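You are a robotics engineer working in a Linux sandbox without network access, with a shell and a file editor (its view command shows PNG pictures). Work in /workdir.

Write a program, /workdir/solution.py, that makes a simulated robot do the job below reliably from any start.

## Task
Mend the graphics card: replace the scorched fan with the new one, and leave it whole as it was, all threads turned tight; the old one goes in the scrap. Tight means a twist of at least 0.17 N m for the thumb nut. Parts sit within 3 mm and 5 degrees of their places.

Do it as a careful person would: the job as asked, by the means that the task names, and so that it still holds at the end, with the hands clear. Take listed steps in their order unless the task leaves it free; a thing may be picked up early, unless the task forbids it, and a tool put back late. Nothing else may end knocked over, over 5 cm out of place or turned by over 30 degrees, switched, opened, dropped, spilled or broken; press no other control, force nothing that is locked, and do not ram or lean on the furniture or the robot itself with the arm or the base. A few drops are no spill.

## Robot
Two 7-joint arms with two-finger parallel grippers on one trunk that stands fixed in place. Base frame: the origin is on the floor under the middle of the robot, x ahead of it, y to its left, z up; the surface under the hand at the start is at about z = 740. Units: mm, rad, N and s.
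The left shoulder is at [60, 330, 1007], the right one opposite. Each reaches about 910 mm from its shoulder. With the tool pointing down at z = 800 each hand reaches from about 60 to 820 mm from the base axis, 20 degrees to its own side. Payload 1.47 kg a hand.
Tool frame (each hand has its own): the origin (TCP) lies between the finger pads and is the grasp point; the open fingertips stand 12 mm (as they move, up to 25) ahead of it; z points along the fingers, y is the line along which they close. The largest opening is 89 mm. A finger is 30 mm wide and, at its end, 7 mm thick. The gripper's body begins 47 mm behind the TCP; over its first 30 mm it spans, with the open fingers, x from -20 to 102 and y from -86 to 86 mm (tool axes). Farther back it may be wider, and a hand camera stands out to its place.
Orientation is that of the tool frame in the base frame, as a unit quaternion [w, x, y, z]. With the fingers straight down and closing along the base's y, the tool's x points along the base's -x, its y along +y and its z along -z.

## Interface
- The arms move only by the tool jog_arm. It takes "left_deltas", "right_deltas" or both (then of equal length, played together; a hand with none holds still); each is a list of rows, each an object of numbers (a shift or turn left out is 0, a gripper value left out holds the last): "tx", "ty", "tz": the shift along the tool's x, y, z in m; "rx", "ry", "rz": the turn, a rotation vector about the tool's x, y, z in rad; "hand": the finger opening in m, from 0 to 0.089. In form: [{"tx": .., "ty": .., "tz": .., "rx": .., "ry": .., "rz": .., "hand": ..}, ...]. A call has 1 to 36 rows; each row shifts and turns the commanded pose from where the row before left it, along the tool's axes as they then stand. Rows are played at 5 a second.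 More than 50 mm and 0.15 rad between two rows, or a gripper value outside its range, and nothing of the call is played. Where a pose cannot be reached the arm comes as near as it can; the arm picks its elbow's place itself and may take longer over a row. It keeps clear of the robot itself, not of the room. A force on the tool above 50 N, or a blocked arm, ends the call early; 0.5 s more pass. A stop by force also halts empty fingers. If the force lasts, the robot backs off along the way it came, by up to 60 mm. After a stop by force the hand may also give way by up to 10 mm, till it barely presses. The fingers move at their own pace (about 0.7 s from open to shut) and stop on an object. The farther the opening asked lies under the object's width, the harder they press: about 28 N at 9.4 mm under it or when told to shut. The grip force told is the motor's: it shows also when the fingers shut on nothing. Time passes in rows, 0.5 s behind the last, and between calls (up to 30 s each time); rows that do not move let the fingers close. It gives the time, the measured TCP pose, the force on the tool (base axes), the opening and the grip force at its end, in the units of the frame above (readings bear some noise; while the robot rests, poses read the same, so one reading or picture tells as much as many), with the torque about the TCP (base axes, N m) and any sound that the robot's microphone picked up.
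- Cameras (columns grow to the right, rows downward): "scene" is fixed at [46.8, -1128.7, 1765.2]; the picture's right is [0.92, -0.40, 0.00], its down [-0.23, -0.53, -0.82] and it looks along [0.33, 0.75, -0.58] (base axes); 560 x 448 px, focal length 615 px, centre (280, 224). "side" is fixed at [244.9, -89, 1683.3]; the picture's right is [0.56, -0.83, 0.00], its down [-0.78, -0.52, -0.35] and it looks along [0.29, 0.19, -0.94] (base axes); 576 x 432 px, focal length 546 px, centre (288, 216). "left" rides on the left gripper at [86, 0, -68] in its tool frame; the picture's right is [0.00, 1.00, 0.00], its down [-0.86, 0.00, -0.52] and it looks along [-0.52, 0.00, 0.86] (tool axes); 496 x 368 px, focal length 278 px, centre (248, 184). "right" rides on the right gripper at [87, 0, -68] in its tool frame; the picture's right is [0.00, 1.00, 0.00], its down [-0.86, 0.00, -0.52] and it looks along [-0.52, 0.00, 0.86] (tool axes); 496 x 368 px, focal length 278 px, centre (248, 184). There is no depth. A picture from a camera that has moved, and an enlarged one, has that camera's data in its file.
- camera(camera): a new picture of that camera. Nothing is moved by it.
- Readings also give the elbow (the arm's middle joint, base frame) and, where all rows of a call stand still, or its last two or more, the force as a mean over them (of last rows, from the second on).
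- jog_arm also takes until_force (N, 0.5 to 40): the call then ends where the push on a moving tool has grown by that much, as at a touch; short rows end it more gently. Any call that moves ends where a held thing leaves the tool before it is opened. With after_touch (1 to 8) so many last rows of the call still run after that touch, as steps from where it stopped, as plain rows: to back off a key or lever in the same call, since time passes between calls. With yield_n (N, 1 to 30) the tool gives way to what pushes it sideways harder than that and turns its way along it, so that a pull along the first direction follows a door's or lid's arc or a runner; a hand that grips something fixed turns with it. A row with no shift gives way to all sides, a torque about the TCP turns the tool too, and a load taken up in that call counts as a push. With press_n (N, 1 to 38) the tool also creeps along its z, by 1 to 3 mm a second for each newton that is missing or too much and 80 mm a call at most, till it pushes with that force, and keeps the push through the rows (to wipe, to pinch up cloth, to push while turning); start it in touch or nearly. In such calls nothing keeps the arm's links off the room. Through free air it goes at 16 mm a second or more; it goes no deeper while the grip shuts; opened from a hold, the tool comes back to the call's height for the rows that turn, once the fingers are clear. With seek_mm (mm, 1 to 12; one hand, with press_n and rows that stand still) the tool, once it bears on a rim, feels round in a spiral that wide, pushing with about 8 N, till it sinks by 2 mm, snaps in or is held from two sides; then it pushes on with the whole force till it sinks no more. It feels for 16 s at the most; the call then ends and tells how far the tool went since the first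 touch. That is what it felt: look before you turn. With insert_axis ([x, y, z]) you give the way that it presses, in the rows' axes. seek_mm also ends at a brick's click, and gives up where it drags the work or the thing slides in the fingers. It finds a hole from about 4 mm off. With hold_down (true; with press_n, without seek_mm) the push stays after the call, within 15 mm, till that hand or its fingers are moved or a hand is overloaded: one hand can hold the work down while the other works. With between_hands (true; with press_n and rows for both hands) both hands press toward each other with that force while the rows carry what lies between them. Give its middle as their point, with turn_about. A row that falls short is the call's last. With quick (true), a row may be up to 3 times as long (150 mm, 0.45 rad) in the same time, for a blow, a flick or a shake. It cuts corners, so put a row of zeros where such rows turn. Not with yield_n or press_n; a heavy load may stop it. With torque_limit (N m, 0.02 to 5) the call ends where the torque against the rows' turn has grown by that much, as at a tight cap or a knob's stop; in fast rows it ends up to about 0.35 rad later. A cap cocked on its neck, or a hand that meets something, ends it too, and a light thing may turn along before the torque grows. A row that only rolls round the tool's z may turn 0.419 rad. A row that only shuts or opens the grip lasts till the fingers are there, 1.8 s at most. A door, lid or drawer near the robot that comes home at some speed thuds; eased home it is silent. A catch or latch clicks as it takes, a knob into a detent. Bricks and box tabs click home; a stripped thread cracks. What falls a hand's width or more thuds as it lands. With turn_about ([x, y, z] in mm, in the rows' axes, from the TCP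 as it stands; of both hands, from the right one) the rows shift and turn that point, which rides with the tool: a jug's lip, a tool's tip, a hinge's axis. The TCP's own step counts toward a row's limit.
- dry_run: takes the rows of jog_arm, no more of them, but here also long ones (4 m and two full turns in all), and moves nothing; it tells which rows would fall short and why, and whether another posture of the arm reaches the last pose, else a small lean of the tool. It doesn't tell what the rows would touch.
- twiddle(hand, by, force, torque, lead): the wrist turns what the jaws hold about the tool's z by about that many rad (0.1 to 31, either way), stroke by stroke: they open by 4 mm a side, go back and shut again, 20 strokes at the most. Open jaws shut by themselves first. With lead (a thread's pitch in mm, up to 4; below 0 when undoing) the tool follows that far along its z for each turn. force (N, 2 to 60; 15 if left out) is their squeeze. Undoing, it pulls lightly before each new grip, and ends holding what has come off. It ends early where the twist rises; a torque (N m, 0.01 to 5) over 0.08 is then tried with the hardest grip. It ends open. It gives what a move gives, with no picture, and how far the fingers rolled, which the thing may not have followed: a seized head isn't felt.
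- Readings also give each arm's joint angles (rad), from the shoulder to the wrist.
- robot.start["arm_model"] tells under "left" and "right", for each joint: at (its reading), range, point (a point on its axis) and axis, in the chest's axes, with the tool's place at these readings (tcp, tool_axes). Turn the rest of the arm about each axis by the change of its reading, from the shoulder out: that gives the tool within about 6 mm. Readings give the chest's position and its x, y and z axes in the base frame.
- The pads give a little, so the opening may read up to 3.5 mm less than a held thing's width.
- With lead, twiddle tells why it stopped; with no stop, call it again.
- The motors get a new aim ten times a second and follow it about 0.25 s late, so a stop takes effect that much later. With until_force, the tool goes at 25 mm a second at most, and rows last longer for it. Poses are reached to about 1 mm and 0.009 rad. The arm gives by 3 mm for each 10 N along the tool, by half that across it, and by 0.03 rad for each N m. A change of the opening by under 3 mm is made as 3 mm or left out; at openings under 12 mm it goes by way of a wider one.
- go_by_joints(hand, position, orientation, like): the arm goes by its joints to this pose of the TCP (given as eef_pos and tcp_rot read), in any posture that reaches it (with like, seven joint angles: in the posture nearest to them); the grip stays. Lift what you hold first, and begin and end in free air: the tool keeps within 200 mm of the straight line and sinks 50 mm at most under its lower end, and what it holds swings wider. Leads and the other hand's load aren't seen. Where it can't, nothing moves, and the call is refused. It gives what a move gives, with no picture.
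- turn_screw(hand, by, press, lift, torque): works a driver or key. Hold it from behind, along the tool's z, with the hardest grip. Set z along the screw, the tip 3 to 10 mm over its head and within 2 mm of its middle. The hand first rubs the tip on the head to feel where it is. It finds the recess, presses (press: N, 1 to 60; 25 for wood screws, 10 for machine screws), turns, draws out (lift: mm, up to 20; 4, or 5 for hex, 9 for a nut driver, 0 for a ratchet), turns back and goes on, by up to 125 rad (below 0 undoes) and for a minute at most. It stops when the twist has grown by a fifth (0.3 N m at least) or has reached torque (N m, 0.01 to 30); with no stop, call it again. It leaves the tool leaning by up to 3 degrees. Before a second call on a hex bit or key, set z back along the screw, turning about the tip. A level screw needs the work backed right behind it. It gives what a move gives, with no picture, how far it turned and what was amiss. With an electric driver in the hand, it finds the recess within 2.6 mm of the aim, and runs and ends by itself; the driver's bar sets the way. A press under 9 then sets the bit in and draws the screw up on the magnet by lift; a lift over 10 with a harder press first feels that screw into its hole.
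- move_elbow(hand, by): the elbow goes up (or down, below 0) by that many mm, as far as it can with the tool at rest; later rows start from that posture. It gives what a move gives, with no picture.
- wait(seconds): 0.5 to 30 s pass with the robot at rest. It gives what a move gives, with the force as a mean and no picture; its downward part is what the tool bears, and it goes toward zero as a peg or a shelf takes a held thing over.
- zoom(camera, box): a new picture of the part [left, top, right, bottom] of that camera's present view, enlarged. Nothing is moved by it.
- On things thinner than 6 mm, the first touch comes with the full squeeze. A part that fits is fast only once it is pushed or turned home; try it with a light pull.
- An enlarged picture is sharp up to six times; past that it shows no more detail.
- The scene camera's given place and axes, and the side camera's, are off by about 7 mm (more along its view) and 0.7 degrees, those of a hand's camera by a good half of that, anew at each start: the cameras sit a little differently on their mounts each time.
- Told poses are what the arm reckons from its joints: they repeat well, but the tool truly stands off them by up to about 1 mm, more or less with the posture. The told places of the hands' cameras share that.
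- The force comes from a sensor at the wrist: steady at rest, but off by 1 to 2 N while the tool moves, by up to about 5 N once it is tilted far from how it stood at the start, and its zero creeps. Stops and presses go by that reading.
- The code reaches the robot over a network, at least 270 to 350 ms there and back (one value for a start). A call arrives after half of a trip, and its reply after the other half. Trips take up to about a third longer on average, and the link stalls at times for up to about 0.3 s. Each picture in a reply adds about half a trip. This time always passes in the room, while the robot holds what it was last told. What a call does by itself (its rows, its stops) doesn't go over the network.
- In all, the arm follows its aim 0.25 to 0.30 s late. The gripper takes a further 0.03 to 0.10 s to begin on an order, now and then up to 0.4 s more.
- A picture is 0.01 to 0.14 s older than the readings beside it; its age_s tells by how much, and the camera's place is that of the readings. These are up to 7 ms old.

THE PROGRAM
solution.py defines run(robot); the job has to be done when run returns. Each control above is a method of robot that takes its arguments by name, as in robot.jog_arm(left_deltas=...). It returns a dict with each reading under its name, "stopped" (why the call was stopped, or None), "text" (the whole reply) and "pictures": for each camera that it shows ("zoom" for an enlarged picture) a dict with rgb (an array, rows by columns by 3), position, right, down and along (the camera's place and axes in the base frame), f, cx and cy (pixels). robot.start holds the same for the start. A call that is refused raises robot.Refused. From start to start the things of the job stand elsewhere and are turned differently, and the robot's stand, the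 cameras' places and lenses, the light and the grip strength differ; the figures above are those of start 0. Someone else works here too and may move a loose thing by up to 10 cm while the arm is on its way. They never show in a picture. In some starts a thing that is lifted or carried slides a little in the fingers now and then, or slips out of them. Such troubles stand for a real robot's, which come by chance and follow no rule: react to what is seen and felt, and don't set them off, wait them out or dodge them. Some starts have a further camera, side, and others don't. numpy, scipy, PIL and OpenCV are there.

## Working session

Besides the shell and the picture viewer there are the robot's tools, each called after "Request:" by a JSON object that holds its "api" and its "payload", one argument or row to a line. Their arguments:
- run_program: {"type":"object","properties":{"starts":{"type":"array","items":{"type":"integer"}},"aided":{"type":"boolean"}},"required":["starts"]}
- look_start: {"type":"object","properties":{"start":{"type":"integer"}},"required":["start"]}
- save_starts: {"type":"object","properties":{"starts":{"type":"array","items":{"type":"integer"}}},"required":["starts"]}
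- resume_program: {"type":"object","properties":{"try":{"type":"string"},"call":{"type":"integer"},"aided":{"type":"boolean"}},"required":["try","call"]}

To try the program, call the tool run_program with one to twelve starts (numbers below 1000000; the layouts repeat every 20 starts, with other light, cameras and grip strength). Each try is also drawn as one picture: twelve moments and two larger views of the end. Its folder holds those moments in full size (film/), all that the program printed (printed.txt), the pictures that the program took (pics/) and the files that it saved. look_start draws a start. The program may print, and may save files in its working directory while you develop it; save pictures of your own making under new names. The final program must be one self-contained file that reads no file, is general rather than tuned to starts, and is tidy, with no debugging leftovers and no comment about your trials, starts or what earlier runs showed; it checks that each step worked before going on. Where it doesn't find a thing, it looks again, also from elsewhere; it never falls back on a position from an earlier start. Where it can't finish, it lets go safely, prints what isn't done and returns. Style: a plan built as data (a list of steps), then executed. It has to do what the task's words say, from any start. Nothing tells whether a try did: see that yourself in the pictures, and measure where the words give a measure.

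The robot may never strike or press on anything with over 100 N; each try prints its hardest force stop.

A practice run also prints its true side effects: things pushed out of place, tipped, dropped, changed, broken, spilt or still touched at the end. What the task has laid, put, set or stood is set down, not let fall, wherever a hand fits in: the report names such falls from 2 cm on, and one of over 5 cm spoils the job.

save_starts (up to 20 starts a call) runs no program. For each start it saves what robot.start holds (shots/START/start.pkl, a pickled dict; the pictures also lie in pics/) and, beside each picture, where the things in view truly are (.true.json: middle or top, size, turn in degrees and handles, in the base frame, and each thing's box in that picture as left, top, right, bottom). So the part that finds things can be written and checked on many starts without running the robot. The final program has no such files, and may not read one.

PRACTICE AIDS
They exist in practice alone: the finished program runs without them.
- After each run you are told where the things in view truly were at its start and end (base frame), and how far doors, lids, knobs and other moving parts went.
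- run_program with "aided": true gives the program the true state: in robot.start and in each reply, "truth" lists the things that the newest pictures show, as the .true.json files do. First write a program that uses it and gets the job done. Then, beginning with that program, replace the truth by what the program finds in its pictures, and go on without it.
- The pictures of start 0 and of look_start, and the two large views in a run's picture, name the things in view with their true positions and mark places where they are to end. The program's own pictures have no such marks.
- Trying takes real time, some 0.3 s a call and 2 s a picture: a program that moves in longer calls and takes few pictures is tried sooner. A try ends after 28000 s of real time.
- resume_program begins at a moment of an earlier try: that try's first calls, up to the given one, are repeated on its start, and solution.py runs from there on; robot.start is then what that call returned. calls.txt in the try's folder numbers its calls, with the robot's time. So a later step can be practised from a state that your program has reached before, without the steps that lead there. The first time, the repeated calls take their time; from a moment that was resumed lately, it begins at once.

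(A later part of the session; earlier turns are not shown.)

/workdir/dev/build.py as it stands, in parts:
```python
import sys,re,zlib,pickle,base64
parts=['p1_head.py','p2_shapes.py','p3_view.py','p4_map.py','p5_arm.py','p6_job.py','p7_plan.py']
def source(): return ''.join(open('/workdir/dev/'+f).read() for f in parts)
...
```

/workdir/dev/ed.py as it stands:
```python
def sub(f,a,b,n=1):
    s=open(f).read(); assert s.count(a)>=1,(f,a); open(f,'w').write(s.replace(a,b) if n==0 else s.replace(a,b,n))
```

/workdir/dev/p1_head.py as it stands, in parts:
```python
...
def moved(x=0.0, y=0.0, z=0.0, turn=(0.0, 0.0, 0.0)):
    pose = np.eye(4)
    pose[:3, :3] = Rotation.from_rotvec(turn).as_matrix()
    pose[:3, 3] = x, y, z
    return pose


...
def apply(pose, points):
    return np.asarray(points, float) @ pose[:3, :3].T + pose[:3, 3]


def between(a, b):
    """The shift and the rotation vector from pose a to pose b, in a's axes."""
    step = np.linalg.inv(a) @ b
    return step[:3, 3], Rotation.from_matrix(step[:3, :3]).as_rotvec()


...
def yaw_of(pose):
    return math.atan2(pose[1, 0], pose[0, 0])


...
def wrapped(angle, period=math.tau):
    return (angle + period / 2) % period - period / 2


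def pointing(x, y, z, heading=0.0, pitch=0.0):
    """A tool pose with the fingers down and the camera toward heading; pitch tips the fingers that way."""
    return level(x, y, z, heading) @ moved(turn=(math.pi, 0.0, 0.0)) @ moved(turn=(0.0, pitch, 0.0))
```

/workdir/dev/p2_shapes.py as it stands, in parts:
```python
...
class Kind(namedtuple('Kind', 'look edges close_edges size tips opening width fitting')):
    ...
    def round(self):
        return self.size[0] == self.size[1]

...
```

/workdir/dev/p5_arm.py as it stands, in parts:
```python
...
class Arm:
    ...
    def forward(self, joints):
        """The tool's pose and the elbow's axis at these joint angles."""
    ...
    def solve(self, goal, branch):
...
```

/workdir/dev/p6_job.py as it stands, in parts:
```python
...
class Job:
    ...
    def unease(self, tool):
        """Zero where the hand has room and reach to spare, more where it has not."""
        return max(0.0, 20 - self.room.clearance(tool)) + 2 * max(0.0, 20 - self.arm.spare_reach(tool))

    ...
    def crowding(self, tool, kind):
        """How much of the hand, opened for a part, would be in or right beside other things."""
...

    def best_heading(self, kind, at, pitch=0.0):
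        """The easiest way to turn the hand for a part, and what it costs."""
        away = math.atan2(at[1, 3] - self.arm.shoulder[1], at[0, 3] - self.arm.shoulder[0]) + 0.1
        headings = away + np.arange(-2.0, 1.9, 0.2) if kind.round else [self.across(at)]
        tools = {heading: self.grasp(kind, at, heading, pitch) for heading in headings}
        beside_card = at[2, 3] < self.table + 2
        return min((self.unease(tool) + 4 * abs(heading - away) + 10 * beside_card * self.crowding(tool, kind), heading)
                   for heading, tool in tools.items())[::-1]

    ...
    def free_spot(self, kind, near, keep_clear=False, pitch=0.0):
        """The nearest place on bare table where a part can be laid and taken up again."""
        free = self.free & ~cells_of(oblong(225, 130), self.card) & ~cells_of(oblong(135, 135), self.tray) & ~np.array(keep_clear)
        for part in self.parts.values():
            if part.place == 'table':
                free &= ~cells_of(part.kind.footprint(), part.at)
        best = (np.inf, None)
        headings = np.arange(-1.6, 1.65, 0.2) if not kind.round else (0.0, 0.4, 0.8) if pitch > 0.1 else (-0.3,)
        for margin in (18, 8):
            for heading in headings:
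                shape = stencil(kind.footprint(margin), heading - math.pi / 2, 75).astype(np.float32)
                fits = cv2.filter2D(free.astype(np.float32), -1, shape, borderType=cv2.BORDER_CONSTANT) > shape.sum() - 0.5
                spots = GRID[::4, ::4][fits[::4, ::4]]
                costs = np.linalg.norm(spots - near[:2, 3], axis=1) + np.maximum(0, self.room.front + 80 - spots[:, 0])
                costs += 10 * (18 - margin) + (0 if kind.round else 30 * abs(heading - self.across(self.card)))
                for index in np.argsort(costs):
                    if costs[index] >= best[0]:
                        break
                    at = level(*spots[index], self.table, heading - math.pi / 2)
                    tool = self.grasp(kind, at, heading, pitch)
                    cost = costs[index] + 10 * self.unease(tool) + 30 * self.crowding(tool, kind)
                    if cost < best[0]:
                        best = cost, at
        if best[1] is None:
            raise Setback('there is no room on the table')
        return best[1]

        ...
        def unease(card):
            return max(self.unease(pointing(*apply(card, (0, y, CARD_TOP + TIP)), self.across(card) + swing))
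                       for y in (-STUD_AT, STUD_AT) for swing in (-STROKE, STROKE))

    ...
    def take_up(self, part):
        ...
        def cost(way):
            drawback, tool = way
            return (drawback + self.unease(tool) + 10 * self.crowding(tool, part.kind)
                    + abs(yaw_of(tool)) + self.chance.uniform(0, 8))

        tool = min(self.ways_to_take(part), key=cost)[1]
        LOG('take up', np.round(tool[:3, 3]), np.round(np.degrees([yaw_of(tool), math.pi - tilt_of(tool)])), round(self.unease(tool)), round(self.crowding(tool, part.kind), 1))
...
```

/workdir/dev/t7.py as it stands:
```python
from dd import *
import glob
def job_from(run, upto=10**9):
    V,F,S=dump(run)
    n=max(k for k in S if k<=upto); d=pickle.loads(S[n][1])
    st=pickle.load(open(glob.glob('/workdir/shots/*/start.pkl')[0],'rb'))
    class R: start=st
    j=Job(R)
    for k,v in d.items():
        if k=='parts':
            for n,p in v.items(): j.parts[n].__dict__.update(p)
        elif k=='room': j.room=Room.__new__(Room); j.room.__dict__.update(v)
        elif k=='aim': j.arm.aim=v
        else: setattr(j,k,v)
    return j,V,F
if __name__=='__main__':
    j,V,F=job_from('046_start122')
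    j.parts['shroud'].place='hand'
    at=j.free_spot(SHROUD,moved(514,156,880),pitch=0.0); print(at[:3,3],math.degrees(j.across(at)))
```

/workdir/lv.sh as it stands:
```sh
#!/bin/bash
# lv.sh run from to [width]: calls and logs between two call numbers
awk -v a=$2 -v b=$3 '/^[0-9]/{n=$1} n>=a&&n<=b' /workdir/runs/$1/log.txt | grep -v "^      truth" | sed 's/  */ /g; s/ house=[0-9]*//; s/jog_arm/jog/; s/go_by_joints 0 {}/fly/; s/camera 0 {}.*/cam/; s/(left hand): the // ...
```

```bash
cd /workdir; for r in 048_start130 048_start132; do n=$(grep "forearm" runs/$r/log.txt | head -1 | cut -d' ' -f1); echo == $r $n; awk -v a=$((n-10)) -v b=$((n+4)) '/^[0-9]/{n=$1} n>=a&&n<=b' runs/$r/log.txt | grep -v "^      truth" | cut -c1-200; grep -E "^$n |^$((n-1)) " runs/$r/calls.txt | cut -c1-400; done
```

```text
== 048_start130 131
121 413.1 jog_arm 2 {} p=[625.8, 362.9, 890.9] h=-0.3 w=38.0 f=[1.3, 1.1, 0.8] house=339  
122 415.8 go_by_joints 0 {} p=[666.6, 390.7, 863.9] h=-87.6 w=38.0 f=[0.7, 0.5, 0.4] house=370  
123 417.6 go_by_joints 0 {} p=[687.0, 403.9, 850.6] h=-127.4 w=38.0 f=[0.5, 1.0, 0.3] house=382  
124 419.7 go_by_joints 0 {} p=[707.6, 416.9, 836.7] h=-170.4 w=38.0 f=[0.3, 0.7, -0.2] house=502  
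125 421.3 jog_arm 3 {} p=[707.8, 416.7, 812.4] h=-170.3 w=38.0 f=[0.4, 1.3, 0.6] house=516  
126 425.2 jog_arm 15 {'until_force': 3} p=[718.9, 418.6, 768.8] h=-170.3 w=38.0 f=[0.8, 0.7, 0.7] house=525  
127 426.9 jog_arm 2 {} p=[719.0, 418.5, 769.1] h=-170.3 w=22.0 f=[0.8, 0.5, 0.8] house=525  
   [127 427s] hold far nut [-3.48  0.19 13.95] 22.0
128 430.1 jog_arm 12 {'until_force': 6} p=[719.2, 419.1, 799.4] h=-170.3 w=22.0 f=[0.3, 0.8, 0.1] house=524  
      held far nut off [ 0.4 -1.5  0.7] tilt 180 yaw 112
   [128 430s] turn over [110.  55.] [720. 420.] 0.0
129 431.8 jog_arm 4 {} p=[718.6, 418.3, 832.5] h=-170.3 w=22.0 f=[1.1, 0.8, -0.2] house=523  
      held far nut off [-0.3 -0.8  1. ] tilt 180 yaw 112
130 435.7 go_by_joints 0 {} p=[700.1, 419.6, 842.0] h=-0.2 w=22.0 f=[0.3, 1.0, 0.2] house=408  
      held far nut off [-0.6  0.4  0.3] tilt 165 yaw 112
131 438.4 go_by_joints 0 {} p=[742.3, 439.5, 836.4] h=-5.0 w=22.0 f=[1.1, 0.8, -0.1] house=540 stopped (left hand): the arm was blocked (forearm on something outside); the commanded pos the left forea
      held far nut off [-0.9  0.9 -0.1] tilt 132 yaw 106
   [131 438s] SETBACK the arm was stopped: stopped (left hand): the arm was blocked (forearm on something outside); the commanded pose is now the measured one
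132 439.4 jog_arm 1 {} p=[742.3, 439.1, 836.5] h=-5.1 w=22.0 f=[1.5, 1.0, 0.1] house=540  
      held far nut off [-1.   0.5 -0. ] tilt 132 yaw 106
   [132 439s] turn over [110.  55.] [744. 436.] 0.4
133 441.7 go_by_joints 0 {} p=[734.3, 434.2, 839.5] h=9.7 w=22.0 f=[1.1, 0.6, 0.2] house=399  the left forearm leant on something, up to 4 N
      held far nut off [-0.3  0.2  0.2] tilt 148 yaw 109
134 443.3 go_by_joints 0 {} p=[725.4, 428.6, 842.2] h=23.0 w=22.0 f=[0.4, 1.2, 0.3] house=426  
      held far nut off [-0.1 -0.2  0.5] tilt 165 yaw 112
135 445.3 go_by_joints 0 {} p=[725.8, 427.7, 842.4] h=23.0 w=22.0 f=[1.5, 0.8, 0.9] house=368  
      held far nut off [-0.9 -0.5  0.1] tilt 138 yaw 107
130 435.7 s go_by_joints
131 438.4 s go_by_joints
== 048_start132 270
260 664.2 go_by_joints 0 {} p=[390.5, 150.6, 889.7] h=0.1 w=0.0 f=[-0.1, 0.2, 0.0] house=350  
261 664.2 camera 0 {} p=[390.5, 150.6, 889.7] h=0.1 w=0.0 f=[-0.1, 0.2, 0.0] house=350  
   [261 664s] inspect guess new fan [488. 206. 755.] 0.91 2
   [261 664s] inspect new fan [488. 206. 755.] [497.  205.8 753.6] 25.4 0.86 flat 0.18 211 askew [495.7 205.8 754. ] 23.0 0.91 714
   [261 664s] take up [482. 205. 792.] [172.   4.] 0 0.0
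262 669.7 jog_arm 2 {} p=[390.5, 150.7, 889.7] h=0.1 w=50.1 f=[0.0, -0.1, 0.1] house=350  
263 672.7 go_by_joints 0 {} p=[436.1, 176.3, 863.3] h=89.8 w=50.1 f=[-0.4, -0.4, -0.3] house=292  
264 674.5 go_by_joints 0 {} p=[459.1, 188.9, 849.6] h=131.1 w=50.1 f=[-0.1, -0.6, -0.1] house=284  
265 681.9 go_by_joints 0 {} p=[482.1, 202.2, 836.7] h=172.4 w=50.1 f=[-0.4, -0.3, -0.2] house=402  
266 686.0 jog_arm 16 {'until_force': 3} p=[482.2, 205.2, 791.5] h=172.4 w=50.1 f=[0.3, -0.6, -0.2] house=374  
267 687.4 jog_arm 2 {} p=[482.5, 205.0, 791.8] h=172.4 w=32.7 f=[0.3, -0.5, 0.1] house=374  
   [267 687s] hold new fan [-1.304e+01  3.000e-02  3.787e+01] 32.7
268 690.9 jog_arm 13 {'until_force': 6} p=[482.4, 205.4, 821.6] h=172.4 w=32.7 f=[0.1, -0.6, -0.5] house=395  
      held new fan off [ 0.5 -1.2 -0.8] tilt 22 yaw -96
269 692.7 jog_arm 4 {} p=[482.3, 205.4, 860.9] h=172.4 w=32.7 f=[-0.1, -0.1, -0.3] house=418  
      held new fan off [ 0.3 -1.2 -0.5] tilt 22 yaw -96
   [269 693s] REFUSED [453. 231. 861.] [139.  10.] [ 0.96  0.08 -0.66  2.3  -0.02  0.8  -2.95] [ 1.94  0.47 -1.64  2.4   0.39  0.85  2.43]
270 696.2 jog_arm 5 {} p=[482.3, 206.1, 861.8] h=172.4 w=32.7 f=[0.1, -0.4, -0.6] house=497 stopped in row 2 (left hand): the arm was blocked (forearm on something outside); the comm the left forearm 
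      held new fan off [ 0.5  0.1 -0.5] tilt 22 yaw -96
   [270 696s] SETBACK the arm did not get there: stopped in row 2 (left hand): the arm was blocked (forearm on something outside); the commanded pose is now the measured one
271 697.2 jog_arm 1 {} p=[482.3, 206.1, 861.7] h=172.4 w=32.7 f=[0.1, -0.4, -0.6] house=496  
      held new fan off [ 0.5  0.1 -0.6] tilt 22 yaw -96
272 698.7 jog_arm 7 {} p=[477.5, 210.6, 861.3] h=166.1 w=32.7 f=[-0.2, -0.4, -0.1] house=497 stopped in row 3 (left hand): the arm was blocked; the commanded pose is now the measured  the left forearm
      held new fan off [ 0.6  0.  -0.1] tilt 22 yaw -96
273 700.0 jog_arm 2 {} p=[477.6, 210.7, 861.3] h=166.1 w=32.7 f=[-0.2, -0.3, -0.1] house=497  
      held new fan off [ 0.6 -0.1 -0.1] tilt 22 yaw -96
274 700.0 camera 0 {} p=[477.6, 210.7, 861.3] h=166.1 w=32.7 f=[-0.2, -0.3, -0.1] house=497  
      held new fan off [ 0.6 -0.1 -0.1] tilt 22 yaw -96
269 692.7 s jog_arm
270 696.2 s jog_arm
```

```bash
cd /workdir; grep -E "leant|blocked" runs/048_*/log.txt | grep -v SETBACK | sed 's/runs\/048_//; s/log.txt//' | awk '{print substr($0,1,90) " ... " substr($0,length($0)-100)}' | head -20; ./lv.sh 048_start132 274 290 150; echo; ./lv.sh 048_start130 105 121 150; for d in runs/040_*; do awk '/house=/{match($0,/house=[0-9]*/); h=substr($0,RSTART+6,RLENGTH-6)+0; if(h>m)m=h} END{printf "%d ", m}' $d/log.txt; done
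```

```text
start130/:131 438.4 go_by_joints 0 {} p=[742.3, 439.5, 836.4] h=-5.0 w=22.0 f=[1.1, 0.8, - ... ked (forearm on something outside); the commanded pos the left forearm leant on something, up to 32 N
start130/:133 441.7 go_by_joints 0 {} p=[734.3, 434.2, 839.5] h=9.7 w=22.0 f=[1.1, 0.6, 0. ... 34.2, 839.5] h=9.7 w=22.0 f=[1.1, 0.6, 0.2] house=399  the left forearm leant on something, up to 4 N
start132/:270 696.2 jog_arm 5 {} p=[482.3, 206.1, 861.8] h=172.4 w=32.7 f=[0.1, -0.4, -0.6 ...  was blocked (forearm on something outside); the comm the left forearm leant on something, up to 43 N
start132/:272 698.7 jog_arm 7 {} p=[477.5, 210.6, 861.3] h=166.1 w=32.7 f=[-0.2, -0.4, -0. ...  was blocked; the commanded pose is now the measured  the left forearm leant on something, up to 12 N
start132/:277 704.7 jog_arm 5 {} p=[471.0, 212.2, 865.5] h=157.2 w=42.3 f=[-0.1, -0.6, 0.3 ...  was blocked (forearm on something outside); the comm the left forearm leant on something, up to 62 N
274 700.0 cam
 held new fan off [ 0.6 -0.1 -0.1] tilt 22 yaw -96
275 700.0 cam
 held new fan off [ 0.6 -0.1 -0.1] tilt 22 yaw -96
 [275 700s] DROP new fan from [491. 211. 823.] card [-65. -78. 84.] to [486.0, 211.0, 833.0] tilt 22 width 32.7
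 [275 700s] SETBACK dropped and caught
276 702.1 jog 1 {} p=[477.5, 210.6, 861.3] h=166.1 w=32.7 f=[-0.1, -0.2, -0.1] 
 held new fan off [ 0.6 0. -0.1] tilt 22 yaw -96
277 704.7 jog 5 {} p=[471.0, 212.2, 865.5] h=157.2 w=42.3 f=[-0.1, -0.6, 0.3] stopped in row 3 arm was blocked (forearm on something outside); the com
 held new fan off [ 1.4 -9.8 84.6] tilt 4 yaw -103
278 706.3 jog 2 {} p=[470.9, 212.0, 865.5] h=157.2 w=0.0 f=[0.1, -0.6, 0.2] 
 held new fan off [ 1.4 -9.6 84.7] tilt 4 yaw -103
279 706.3 cam
 held new fan off [ 1.4 -9.6 84.7] tilt 4 yaw -103
280 706.3 cam
 held new fan off [ 1.4 -9.6 84.7] tilt 4 yaw -103
 [280 706s] DROP new fan from [484. 212. 828.] card [-66. -85. 88.] to [477.0, 215.0, 752.0] tilt 4 width 0.0
 [280 706s] SETBACK dropped
281 708.4 jog 1 {} p=[470.9, 212.0, 865.5] h=157.2 w=0.0 f=[0.0, -0.5, 0.2] 
 held new fan off [ 1.4 -9.6 84.7] tilt 4 yaw -103
282 709.8 jog 2 {} p=[470.9, 212.0, 865.5] h=157.2 w=6.0 f=[0.0, -0.5, 0.1] 
283 711.3 jog 2 {} p=[470.9, 212.0, 865.5] h=157.2 w=0.0 f=[-0.1, -0.6, 0.2] 
284 718.3 fly p=[449.9, 226.0, 871.7] h=119.9 w=0.0 f=[-0.1, -0.7, 0.0] 
285 720.1 fly p=[427.6, 239.4, 877.3] h=82.4 w=0.0 f=[0.0, -0.6, -0.3] 
286 723.3 fly p=[384.2, 266.8, 889.5] h=-0.0 w=0.0 f=[-0.3, -0.5, 0.1] 
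287 723.3 cam
288 726.1 fly p=[458.1, 212.2, 889.5] h=0.2 w=0.0 f=[-0.7, -0.1, 0.0] 
289 726.1 cam
290 729.1 fly p=[384.0, 157.0, 889.3] h=0.0 w=0.0 f=[-0.7, -0.7, -0.1] 

105 386.8 cam
 held far nut off [-16. -65.5 67.6] tilt 180 yaw -66
 [105 387s] DROP far nut from [752. 358. 808.] card [-148. 34. 67.] to [725.0, 420.0, 748.0] tilt 180 width 0.0
 [105 387s] SETBACK dropped
106 388.9 jog 1 {} p=[752.7, 358.2, 836.4] h=10.0 w=0.0 f=[0.0, 0.4, -0.2] 
 held far nut off [-16. -65.6 67.6] tilt 180 yaw -66
107 390.3 jog 2 {} p=[752.7, 358.3, 836.4] h=10.0 w=6.1 f=[0.1, 0.5, -0.2] 
108 391.8 jog 2 {} p=[752.7, 358.3, 836.4] h=10.0 w=0.0 f=[0.0, 0.6, -0.2] 
109 394.1 fly p=[651.8, 414.2, 890.1] h=-0.1 w=0.0 f=[0.8, 0.6, 0.6] 
110 394.1 cam
111 396.7 fly p=[726.8, 358.7, 890.7] h=-0.1 w=0.0 f=[1.1, 1.1, 0.2] 
112 396.7 cam
113 399.5 fly p=[652.3, 303.9, 890.9] h=-0.1 w=0.0 f=[1.1, 0.7, 0.6] 
114 399.5 cam
 [114 400s] inspect guess far nut [726. 418. 740.] 0.96 65
115 402.8 fly p=[597.7, 426.7, 890.5] h=-0.0 w=0.0 f=[1.3, 1.0, 0.0] 
116 402.8 cam
117 405.6 fly p=[701.0, 418.0, 890.4] h=0.3 w=0.0 f=[1.4, 1.1, 0.0] 
118 405.6 cam
119 407.7 fly p=[625.4, 362.8, 890.8] h=-0.1 w=0.0 f=[1.3, 1.1, 0.4] 
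120 407.7 cam
 [120 408s] inspect guess far nut [724. 420. 740.] 0.98 3
 [120 408s] nut 281 [725.5 419.7 740.5] [-112. 0.]
 [120 408s] nut 250 [723.5 419.6 740.5] [-181. 47.]
 [120 408s] nut 223 [724. 419.2 740.5] [-160. 90.]
 [120 408s] nut 337 [725.8 419.9 740.5] [ 2. 180.]
 [120 408s] nut 338 [725.6 419.8 740.5] [129. 178.]
 [120 408s] inspect far nut [724. 420. 740.] [725.8 419.9 745.6] 180.0 337 0.98
 [120 408s] take up [719. 419. 769.] [-170. 15.] 0 0.0
121 413.1 jog 2 {} p=[625.8, 362.9, 890.9] h=-0.3 w=38.0 f=[1.3, 1.1, 0.8] 
351 430 360 492 360 344 351 383 497 349 377 394 
```

```bash
cd /workdir/dev && cat > /tmp/t2.py <<'EOF'
import sys; sys.path.insert(0,'/workdir/dev')
from t7 import *
import time
j,V,F=job_from('048_start130',131)
a=j.arm
print('wall',j.room.wall, a.model['range'])
def info(tool):
    q=a.solve(tool,1); t,ax=a.forward(q)
    chain=moved(*a.chest)
    for k,(point, axis, change) in enumerate(zip(a.model['point'], a.model['axis'], q - a.model['at'])):
        if k==3: el=apply(chain,point)
        joint = moved(turn=axis * change); joint[:3, 3] = point - joint[:3, :3] @ point; chain = chain @ joint
    s,r=between(tool,t)
    return q, round(np.linalg.norm(s),1), round(np.linalg.norm(r),2), np.round(el), 'axz %.2f'%ax[2], round(el[1]+130*ax[1])
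for h in (-170,-150,-127,-90,0,90,120,140,160): print(h,*info(pointing(719,419,769,math.radians(h),-0.26)))
for h in (-170,-150,-127,-90,0,90,120,140,160,172): print(h,*info(pointing(482,205,792,math.radians(h),0.0)))
for h in (0,0.4,0.8):
  for p in (0,0.3,0.5,0.7,0.96): print(h,p,*info(pointing(720,420,842,h,p)))
EOF
python3 /tmp/t2.py; cd /workdir; for d in runs/040_start95 runs/040_start100; do grep -E "house=(4[6-9]|5)" $d/log.txt | cut -c1-130 | head -8; done
```

```text
wall 538.0 [[-3.05  3.05]
 [-2.02  2.06]
 [-3.05  3.05]
 [-0.05  3.16]
 [-3.05  3.05]
 [-1.66  3.11]
 [-3.05  3.05]]
-170 [-0.19  0.75  0.06  1.64 -0.13  0.49 -3.  ] 0.4 0.01 [ 295.  371. 1186.] axz -0.04 500
-150 [ 0.34  0.86 -0.54  1.6   0.5   0.59 -3.  ] 0.1 0.0 [ 306.  273. 1165.] axz 0.39 392
-127 [ 0.39  0.91 -0.61  1.52  0.41  0.69 -2.5 ] 0.0 0.0 [ 310.  261. 1153.] axz 0.45 377
-90 [ 0.32  0.99 -0.57  1.3   0.26  0.94 -1.74] 0.0 0.0 [ 324.  273. 1131.] axz 0.45 389
0 [-0.03  1.39 -0.47  0.39  0.41  1.64 -0.21] 2.3 0.01 [ 356.  364. 1015.] axz 0.44 479
90 [ 0.1   1.04 -0.55  1.14  0.78  1.22  1.01] 0.0 0.0 [ 337.  330. 1116.] axz 0.45 443
120 [ 0.2   0.95 -0.59  1.36  0.87  1.01  1.42] 0.0 0.0 [ 325.  307. 1141.] axz 0.45 422
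140 [ 0.26  0.91 -0.61  1.47  0.91  0.88  1.73] 0.0 0.0 [ 317.  293. 1152.] axz 0.45 408
160 [ 0.32  0.89 -0.62  1.55  0.9   0.76  2.09] 0.0 0.0 [ 311.  279. 1159.] axz 0.45 395
-170 [ 1.21  0.34 -0.9   2.34  0.45  0.64 -3.  ] 0.2 0.0 [ 145.  224. 1272.] axz 0.26 343
-150 [ 1.44  0.52 -1.15  2.31  0.73  0.75 -2.85] 0.0 0.0 [ 129.  174. 1251.] axz 0.45 284
-127 [ 1.44  0.52 -1.15  2.31  0.73  0.75 -2.45] 0.0 0.0 [ 129.  174. 1251.] axz 0.45 284
-90 [ 1.44  0.52 -1.15  2.31  0.73  0.75 -1.8 ] 0.0 0.0 [ 129.  174. 1251.] axz 0.45 284
0 [ 1.44  0.52 -1.15  2.31  0.73  0.75 -0.23] 0.0 0.0 [ 129.  174. 1251.] axz 0.45 284
90 [ 1.44  0.52 -1.15  2.31  0.73  0.75  1.34] 0.0 0.0 [ 129.  174. 1251.] axz 0.45 284
120 [ 1.44  0.52 -1.15  2.31  0.73  0.75  1.86] 0.0 0.0 [ 129.  174. 1251.] axz 0.45 284
140 [ 1.44  0.52 -1.15  2.31  0.73  0.75  2.21] 0.0 0.0 [ 129.  174. 1251.] axz 0.45 284
160 [ 1.44  0.52 -1.15  2.31  0.73  0.75  2.56] 0.0 0.0 [ 129.  174. 1251.] axz 0.45 284
172 [ 1.44  0.52 -1.15  2.31  0.73  0.75  2.77] 0.0 0.0 [ 129.  174. 1251.] axz 0.45 284
0 0 [ 0.23  0.9  -0.61  1.2   0.51  1.19 -0.38] 0.0 0.0 [ 317.  300. 1154.] axz 0.45 414
0 0.3 [ 0.43  0.75 -0.72  1.62  0.77  0.73 -0.61] 0.0 0.0 [ 283.  266. 1194.] axz 0.45 381
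0 0.5 [ 0.52  0.72 -0.75  1.78  1.12  0.5  -0.9 ] 0.0 0.0 [ 271.  251. 1202.] axz 0.45 366
0 0.7 [ 0.56  0.72 -0.75  1.84  1.65  0.38 -1.37] 0.0 0.0 [ 267.  241. 1202.] axz 0.45 357
0 0.96 [ 0.25  0.8  -0.68  1.98 -0.72 -0.74  0.84] 0.0 0.0 [ 300.  302. 1181.] axz 0.45 415
0.4 0 [ 0.23  0.9  -0.61  1.2   0.51  1.19  0.02] 0.0 0.0 [ 317.  300. 1154.] axz 0.45 414
0.4 0.3 [ 0.46  0.76 -0.72  1.63  0.6   0.68 -0.06] 0.0 0.0 [ 281.  258. 1193.] axz 0.45 374
0.4 0.5 [ 0.57  0.73 -0.74  1.81  0.74  0.36 -0.17] 0.0 0.0 [ 268.  239. 1199.] axz 0.45 355
0.4 0.7 [ 0.63  0.76 -0.71  1.87  1.18  0.09 -0.53] 0.0 0.0 [ 267.  222. 1191.] axz 0.45 337
0.4 0.96 [ 0.54  0.78 -0.69  2.09  0.08 -0.45  0.54] 0.0 0.0 [ 279.  237. 1186.] axz 0.45 353
0.8 0 [ 0.23  0.9  -0.61  1.2   0.51  1.19  0.42] 0.0 0.0 [ 317.  300. 1154.] axz 0.45 414
0.8 0.3 [ 0.46  0.78 -0.7   1.57  0.39  0.73  0.5 ] 0.0 0.0 [ 285.  257. 1188.] axz 0.45 373
0.8 0.5 [ 0.56  0.74 -0.73  1.75  0.22  0.45  0.68] 0.0 0.0 [ 271.  240. 1196.] axz 0.45 356
0.8 0.7 [ 0.59  0.72 -0.75  1.87 -0.27  0.23  1.15] 0.0 0.0 [ 265.  236. 1201.] axz 0.45 352
0.8 0.96 [ 0.58  0.73 -0.74  1.84 -1.29  0.27  2.14] 0.0 0.0 [ 267.  237. 1200.] axz 0.45 353
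```

```bash
cd /workdir/dev && cat >> /tmp/t2.py <<'EOF'
print('----')
for xy in ((720,420),(720,150),(560,400),(560,200),(560,0),(420,380),(400,150),(420,-40),(650,-60)):
  away=math.atan2(xy[1]-330,xy[0]-60)
  for d in (-0.4,0,0.4,0.8,1.2,1.6):
    r=[info(pointing(*xy,z,away+d,p)) for p,z in ((0,842),(0.3,842),(0.5,842),(0.7,842),(0.85,842),(0.96,842),(0.96,765))]
    print(xy,d,'j5',np.array([x[0][4] for x in r]),'j6',np.array([x[0][5] for x in r]),'house',max(x[5] for x in r),'err',max(x[1] for x in r))
EOF
python3 /tmp/t2.py | sed -n '/----/,$p'
```

```text
----
(720, 420) -0.4 j5 [0.51 0.85 1.2  1.62 1.93 2.13 2.29] j6 [1.19 0.81 0.66 0.61 0.65 0.72 0.76] house 414 err 0.0
(720, 420) 0 j5 [ 0.51  0.72  1.03  1.6  -0.86 -0.5  -0.31] j6 [ 1.19  0.7   0.44  0.27 -0.52 -0.65 -0.75] house 414 err 0.0
(720, 420) 0.4 j5 [0.51 0.53 0.55 0.6  0.57 0.63 0.57] j6 [ 1.19  0.68  0.36  0.04 -0.19 -0.35 -0.46] house 414 err 0.0
(720, 420) 0.8 j5 [ 0.51  0.34  0.11 -0.34 -0.78 -1.06 -1.23] j6 [1.19 0.77 0.53 0.37 0.36 0.4  0.4 ] house 414 err 0.0
(720, 420) 1.2 j5 [ 0.51  0.22 -0.03 -0.31 -0.52 -0.66 -0.7 ] j6 [1.19 0.94 0.84 0.8  0.83 0.87 0.82] house 414 err 0.0
(720, 420) 1.6 j5 [ 0.51  0.18 -0.03 -0.23 -0.36 -0.45 -0.44] j6 [1.19 1.16 1.2  1.28 1.37 1.44 1.39] house 414 err 0.0
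(720, 150) -0.4 j5 [0.5  0.82 1.17 1.59 1.9  2.1  2.27] j6 [1.24 0.83 0.67 0.61 0.64 0.7  0.74] house 322 err 0.0
(720, 150) 0 j5 [ 0.5   0.7   0.99  1.52  2.09 -0.54  2.74] j6 [ 1.24  0.73  0.46  0.27  0.23 -0.61  0.35] house 322 err 0.0
(720, 150) 0.4 j5 [0.5  0.5  0.52 0.51 0.74 0.72 0.62] j6 [ 1.24  0.72  0.39  0.07 -0.14 -0.32 -0.42] house 322 err 0.0
(720, 150) 0.8 j5 [ 0.5   0.32  0.11 -0.31 -0.73 -1.01 -1.17] j6 [1.24 0.81 0.57 0.4  0.38 0.42 0.41] house 322 err 0.0
(720, 150) 1.2 j5 [ 0.5   0.21 -0.03 -0.3  -0.5  -0.64 -0.68] j6 [1.24 0.99 0.88 0.84 0.86 0.9  0.85] house 322 err 0.0
(720, 150) 1.6 j5 [ 0.5   0.18 -0.03 -0.22 -0.36 -0.45 -0.43] j6 [1.24 1.23 1.28 1.37 1.47 1.56 1.56] house 322 err 1.0
(560, 400) -0.4 j5 [0.6  1.04 1.44 1.85 2.1  2.25 2.43] j6 [0.92 0.67 0.6  0.65 0.75 0.86 0.97] house 354 err 0.0
(560, 400) 0 j5 [ 0.6   0.94  1.4  -0.99 -0.53 -0.33 -0.17] j6 [ 0.92  0.54  0.35 -0.59 -0.78 -0.96 -1.14] house 364 err 0.0
(560, 400) 0.4 j5 [ 0.6   0.71  0.91 -0.45  0.3   0.45  0.45] j6 [ 0.92  0.49  0.19 -0.23 -0.45 -0.62 -0.78] house 347 err 0.0
(560, 400) 0.8 j5 [ 0.6   0.45  0.15 -0.64 -1.17 -1.39  0.84] j6 [ 0.92  0.54  0.3   0.2   0.27  0.38 -0.08] house 347 err 0.3
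(560, 400) 1.2 j5 [ 0.6   0.29 -0.05 -0.42 -0.65 -0.79 -0.88] j6 [0.92 0.67 0.58 0.59 0.66 0.73 0.66] house 347 err 0.0
(560, 400) 1.6 j5 [ 0.6   0.23 -0.03 -0.26 -0.4  -0.48 -0.48] j6 [0.92 0.84 0.87 0.96 1.05 1.12 1.03] house 347 err 0.0
(560, 200) -0.4 j5 [0.6  1.03 1.43 1.84 2.09 2.24 2.43] j6 [0.93 0.68 0.61 0.65 0.75 0.85 0.95] house 302 err 0.0
(560, 200) 0 j5 [ 0.6   0.92  1.38  2.05 -0.55 -0.34 -0.17] j6 [ 0.93  0.55  0.35  0.28 -0.76 -0.94 -1.11] house 305 err 0.0
(560, 200) 0.4 j5 [ 0.6   0.7   0.89 -0.52  0.29  0.45  0.45] j6 [ 0.93  0.49  0.2  -0.22 -0.43 -0.6  -0.76] house 296 err 0.0
(560, 200) 0.8 j5 [ 0.6   0.44  0.14 -0.62 -1.15 -1.37  0.78] j6 [ 0.93  0.55  0.31  0.2   0.28  0.38 -0.07] house 296 err 0.2
(560, 200) 1.2 j5 [ 0.6   0.28 -0.04 -0.41 -0.65 -0.78 -0.87] j6 [0.93 0.69 0.59 0.6  0.66 0.74 0.67] house 296 err 0.0
(560, 200) 1.6 j5 [ 0.6   0.22 -0.03 -0.26 -0.39 -0.48 -0.48] j6 [0.93 0.86 0.89 0.97 1.06 1.13 1.04] house 296 err 0.0
(560, 0) -0.4 j5 [ 0.55  0.93  1.32  1.74  2.02  2.2  -0.8 ] j6 [ 1.04  0.73  0.62  0.62  0.7   0.78 -1.08] house 263 err 0.0
(560, 0) 0 j5 [ 0.55  0.82  1.2   1.83 -0.67 -0.41 -0.24] j6 [ 1.04  0.62  0.39  0.27 -0.63 -0.78 -0.91] house 255 err 0.0
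(560, 0) 0.4 j5 [0.55 0.6  0.7  1.09 0.32 0.49 0.48] j6 [ 1.04  0.58  0.27 -0.02 -0.31 -0.47 -0.6 ] house 240 err 0.0
(560, 0) 0.8 j5 [ 0.55  0.38  0.13 -0.45 -0.96 -1.23 -1.42] j6 [1.04 0.65 0.41 0.28 0.3  0.38 0.39] house 240 err 0.0
(560, 0) 1.2 j5 [ 0.55  0.25 -0.03 -0.36 -0.58 -0.72 -0.78] j6 [1.04 0.8  0.71 0.69 0.73 0.79 0.74] house 240 err 0.0
(560, 0) 1.6 j5 [ 0.55  0.2  -0.03 -0.24 -0.38 -0.47 -0.46] j6 [1.04 0.99 1.02 1.1  1.18 1.25 1.18] house 240 err 0.0
(420, 380) -0.4 j5 [ 0.65  1.1   1.5   1.88  2.1  -0.92 -0.7 ] j6 [ 0.84  0.64  0.6   0.67  0.8  -1.42 -1.61] house 457 err 0.1
(420, 380) 0 j5 [ 0.65  1.01  1.53 -0.88 -0.44 -0.24 -0.03] j6 [ 0.84  0.5   0.3  -0.73 -1.02 -1.28 -1.57] house 342 err 0.0
(420, 380) 0.4 j5 [ 0.65  0.77  1.   -0.06  0.47  0.59  0.53] j6 [ 0.84  0.43  0.12 -0.29 -0.56 -0.75 -1.  ] house 314 err 0.0
(420, 380) 0.8 j5 [ 0.65  0.49  0.11 -0.74 -1.21 -1.37  1.58] j6 [ 0.84  0.47  0.26  0.2   0.3   0.43 -0.46] house 314 err 0.0
(420, 380) 1.2 j5 [ 0.65  0.31 -0.06 -0.45 -0.66 -0.78 -0.91] j6 [0.84 0.6  0.53 0.56 0.65 0.73 0.62] house 314 err 0.0
(420, 380) 1.6 j5 [ 0.65  0.25 -0.03 -0.25 -0.38 -0.46 -0.46] j6 [0.84 0.75 0.78 0.87 0.96 1.04 0.9 ] house 314 err 0.0
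(400, 150) -0.4 j5 [ 0.65  1.11  1.51  1.89  2.11  2.24 -0.68] j6 [ 0.84  0.64  0.6   0.67  0.8   0.93 -1.57] house 321 err 0.0
(400, 150) 0 j5 [ 0.65  1.02  1.54  2.25 -0.45 -0.26 -0.06] j6 [ 0.84  0.5   0.31  0.28 -0.98 -1.22 -1.49] house 314 err 0.0
(400, 150) 0.4 j5 [ 0.65  0.78  1.04 -0.12  0.41  0.55  0.51] j6 [ 0.84  0.43  0.13 -0.3  -0.55 -0.74 -0.97] house 312 err 0.0
(400, 150) 0.8 j5 [ 0.65  0.49  0.12 -0.76 -1.24 -1.4   1.56] j6 [ 0.84  0.47  0.25  0.18  0.29  0.41 -0.47] house 317 err 0.0
(400, 150) 1.2 j5 [ 0.65  0.31 -0.06 -0.45 -0.67 -0.79 -0.92] j6 [0.84 0.6  0.52 0.56 0.64 0.73 0.62] house 302 err 0.0
(400, 150) 1.6 j5 [ 0.65  0.25 -0.03 -0.26 -0.39 -0.47 -0.47] j6 [0.84 0.75 0.78 0.87 0.96 1.04 0.91] house 301 err 0.0
(420, -40) -0.4 j5 [0.6  1.03 1.43 1.84 2.09 2.24 2.43] j6 [0.93 0.68 0.61 0.65 0.75 0.85 0.95] house 256 err 0.0
(420, -40) 0 j5 [ 0.6   0.93  1.38  2.05 -0.55 -0.34 -0.17] j6 [ 0.93  0.55  0.35  0.28 -0.76 -0.94 -1.11] house 241 err 0.0
(420, -40) 0.4 j5 [ 0.6   0.7   0.89 -0.52  0.29  0.45  0.45] j6 [ 0.93  0.49  0.2  -0.22 -0.43 -0.6  -0.76] house 248 err 0.0
(420, -40) 0.8 j5 [ 0.6   0.44  0.14 -0.62 -1.15 -1.37  0.78] j6 [ 0.93  0.55  0.31  0.2   0.28  0.38 -0.07] house 238 err 0.2
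(420, -40) 1.2 j5 [ 0.6   0.28 -0.04 -0.41 -0.65 -0.78 -0.87] j6 [0.93 0.68 0.59 0.6  0.66 0.74 0.67] house 231 err 0.0
(420, -40) 1.6 j5 [ 0.6   0.22 -0.03 -0.26 -0.39 -0.48 -0.48] j6 [0.93 0.86 0.89 0.97 1.06 1.13 1.04] house 231 err 0.0
(650, -60) -0.4 j5 [0.48 0.79 1.12 1.54 1.86 2.07 2.23] j6 [1.35 0.87 0.69 0.61 0.63 0.68 0.7 ] house 247 err 0.0
(650, -60) 0 j5 [ 0.48  0.66  0.92  1.43  1.98 -0.59 -0.37] j6 [ 1.35  0.77  0.48  0.28  0.22 -0.56 -0.65] house 247 err 0.0
(650, -60) 0.4 j5 [0.48 0.48 0.48 0.41 0.41 0.96 0.72] j6 [ 1.35  0.77  0.43  0.11 -0.11 -0.26 -0.37] house 247 err 0.0
(650, -60) 0.8 j5 [ 0.48  0.31  0.1  -0.28 -0.67 -0.95 -1.09] j6 [1.35 0.87 0.62 0.45 0.41 0.44 0.42] house 247 err 0.0
(650, -60) 1.2 j5 [ 0.48  0.21 -0.02 -0.29 -0.48 -0.62 -0.65] j6 [1.35 1.07 0.95 0.9  0.91 0.94 0.9 ] house 247 err 0.0
(650, -60) 1.6 j5 [ 0.48  0.17 -0.03 -0.21 -0.34 -0.43 -0.41] j6 [1.35 1.36 1.46 1.54 1.56 1.58 1.49] house 247 err 9.4
```

```bash
cd /workdir/dev && cat > /tmp/e2.py <<'EOF'
from ed import sub
sub('p6_job.py', '''    def best_heading(self, kind, at, pitch=0.0):
        """The easiest way to turn the hand for a part, and what it costs."""
        away = math.atan2(at[1, 3] - self.arm.shoulder[1], at[0, 3] - self.arm.shoulder[0]) + 0.1
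''', '''    def outward(self, at):
        """The heading at which the wrist is in the middle of its roll."""
        return math.atan2(at[1, 3] - self.arm.shoulder[1], at[0, 3] - self.arm.shoulder[0]) + 0.1

    def best_heading(self, kind, at, pitch=0.0):
        """The easiest way to turn the hand for a part, and what it costs."""
        away = self.outward(at)
''')
sub('p6_job.py', '''        headings = np.arange(-1.6, 1.65, 0.2) if not kind.round else (0.0, 0.4, 0.8) if pitch > 0.1 else (-0.3,)
''', '''        if not kind.round:
            headings = np.arange(-1.6, 1.65, 0.2)
        elif pitch > 0.5:       # leaning sideways, the hand does not line up with the forearm
            headings = [self.outward(near) + 1.2]
        else:
            headings = (0.0, 0.4, 0.8) if pitch > 0.1 else (-0.3,)
''')
sub('p6_job.py', '''            drawback, tool = way
            return (drawback + self.unease(tool) + 10 * self.crowding(tool, part.kind)
                    + abs(yaw_of(tool)) + self.chance.uniform(0, 8))
''', '''            drawback, tool = way
            roll = abs(wrapped(yaw_of(tool) - self.outward(tool)))
            return (drawback + self.unease(tool) + 10 * self.crowding(tool, part.kind)
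                    + roll + 300 * max(0.0, roll - 2.2) + self.chance.uniform(0, 8))
''')
EOF
python3 - <<'EOF'
import sys; sys.path.insert(0,'/workdir/dev')
exec(open('/tmp/e2.py').read())
EOF
python3 build.py gym2 5 'far nut' 6
```

```text
built 1703 lines
```

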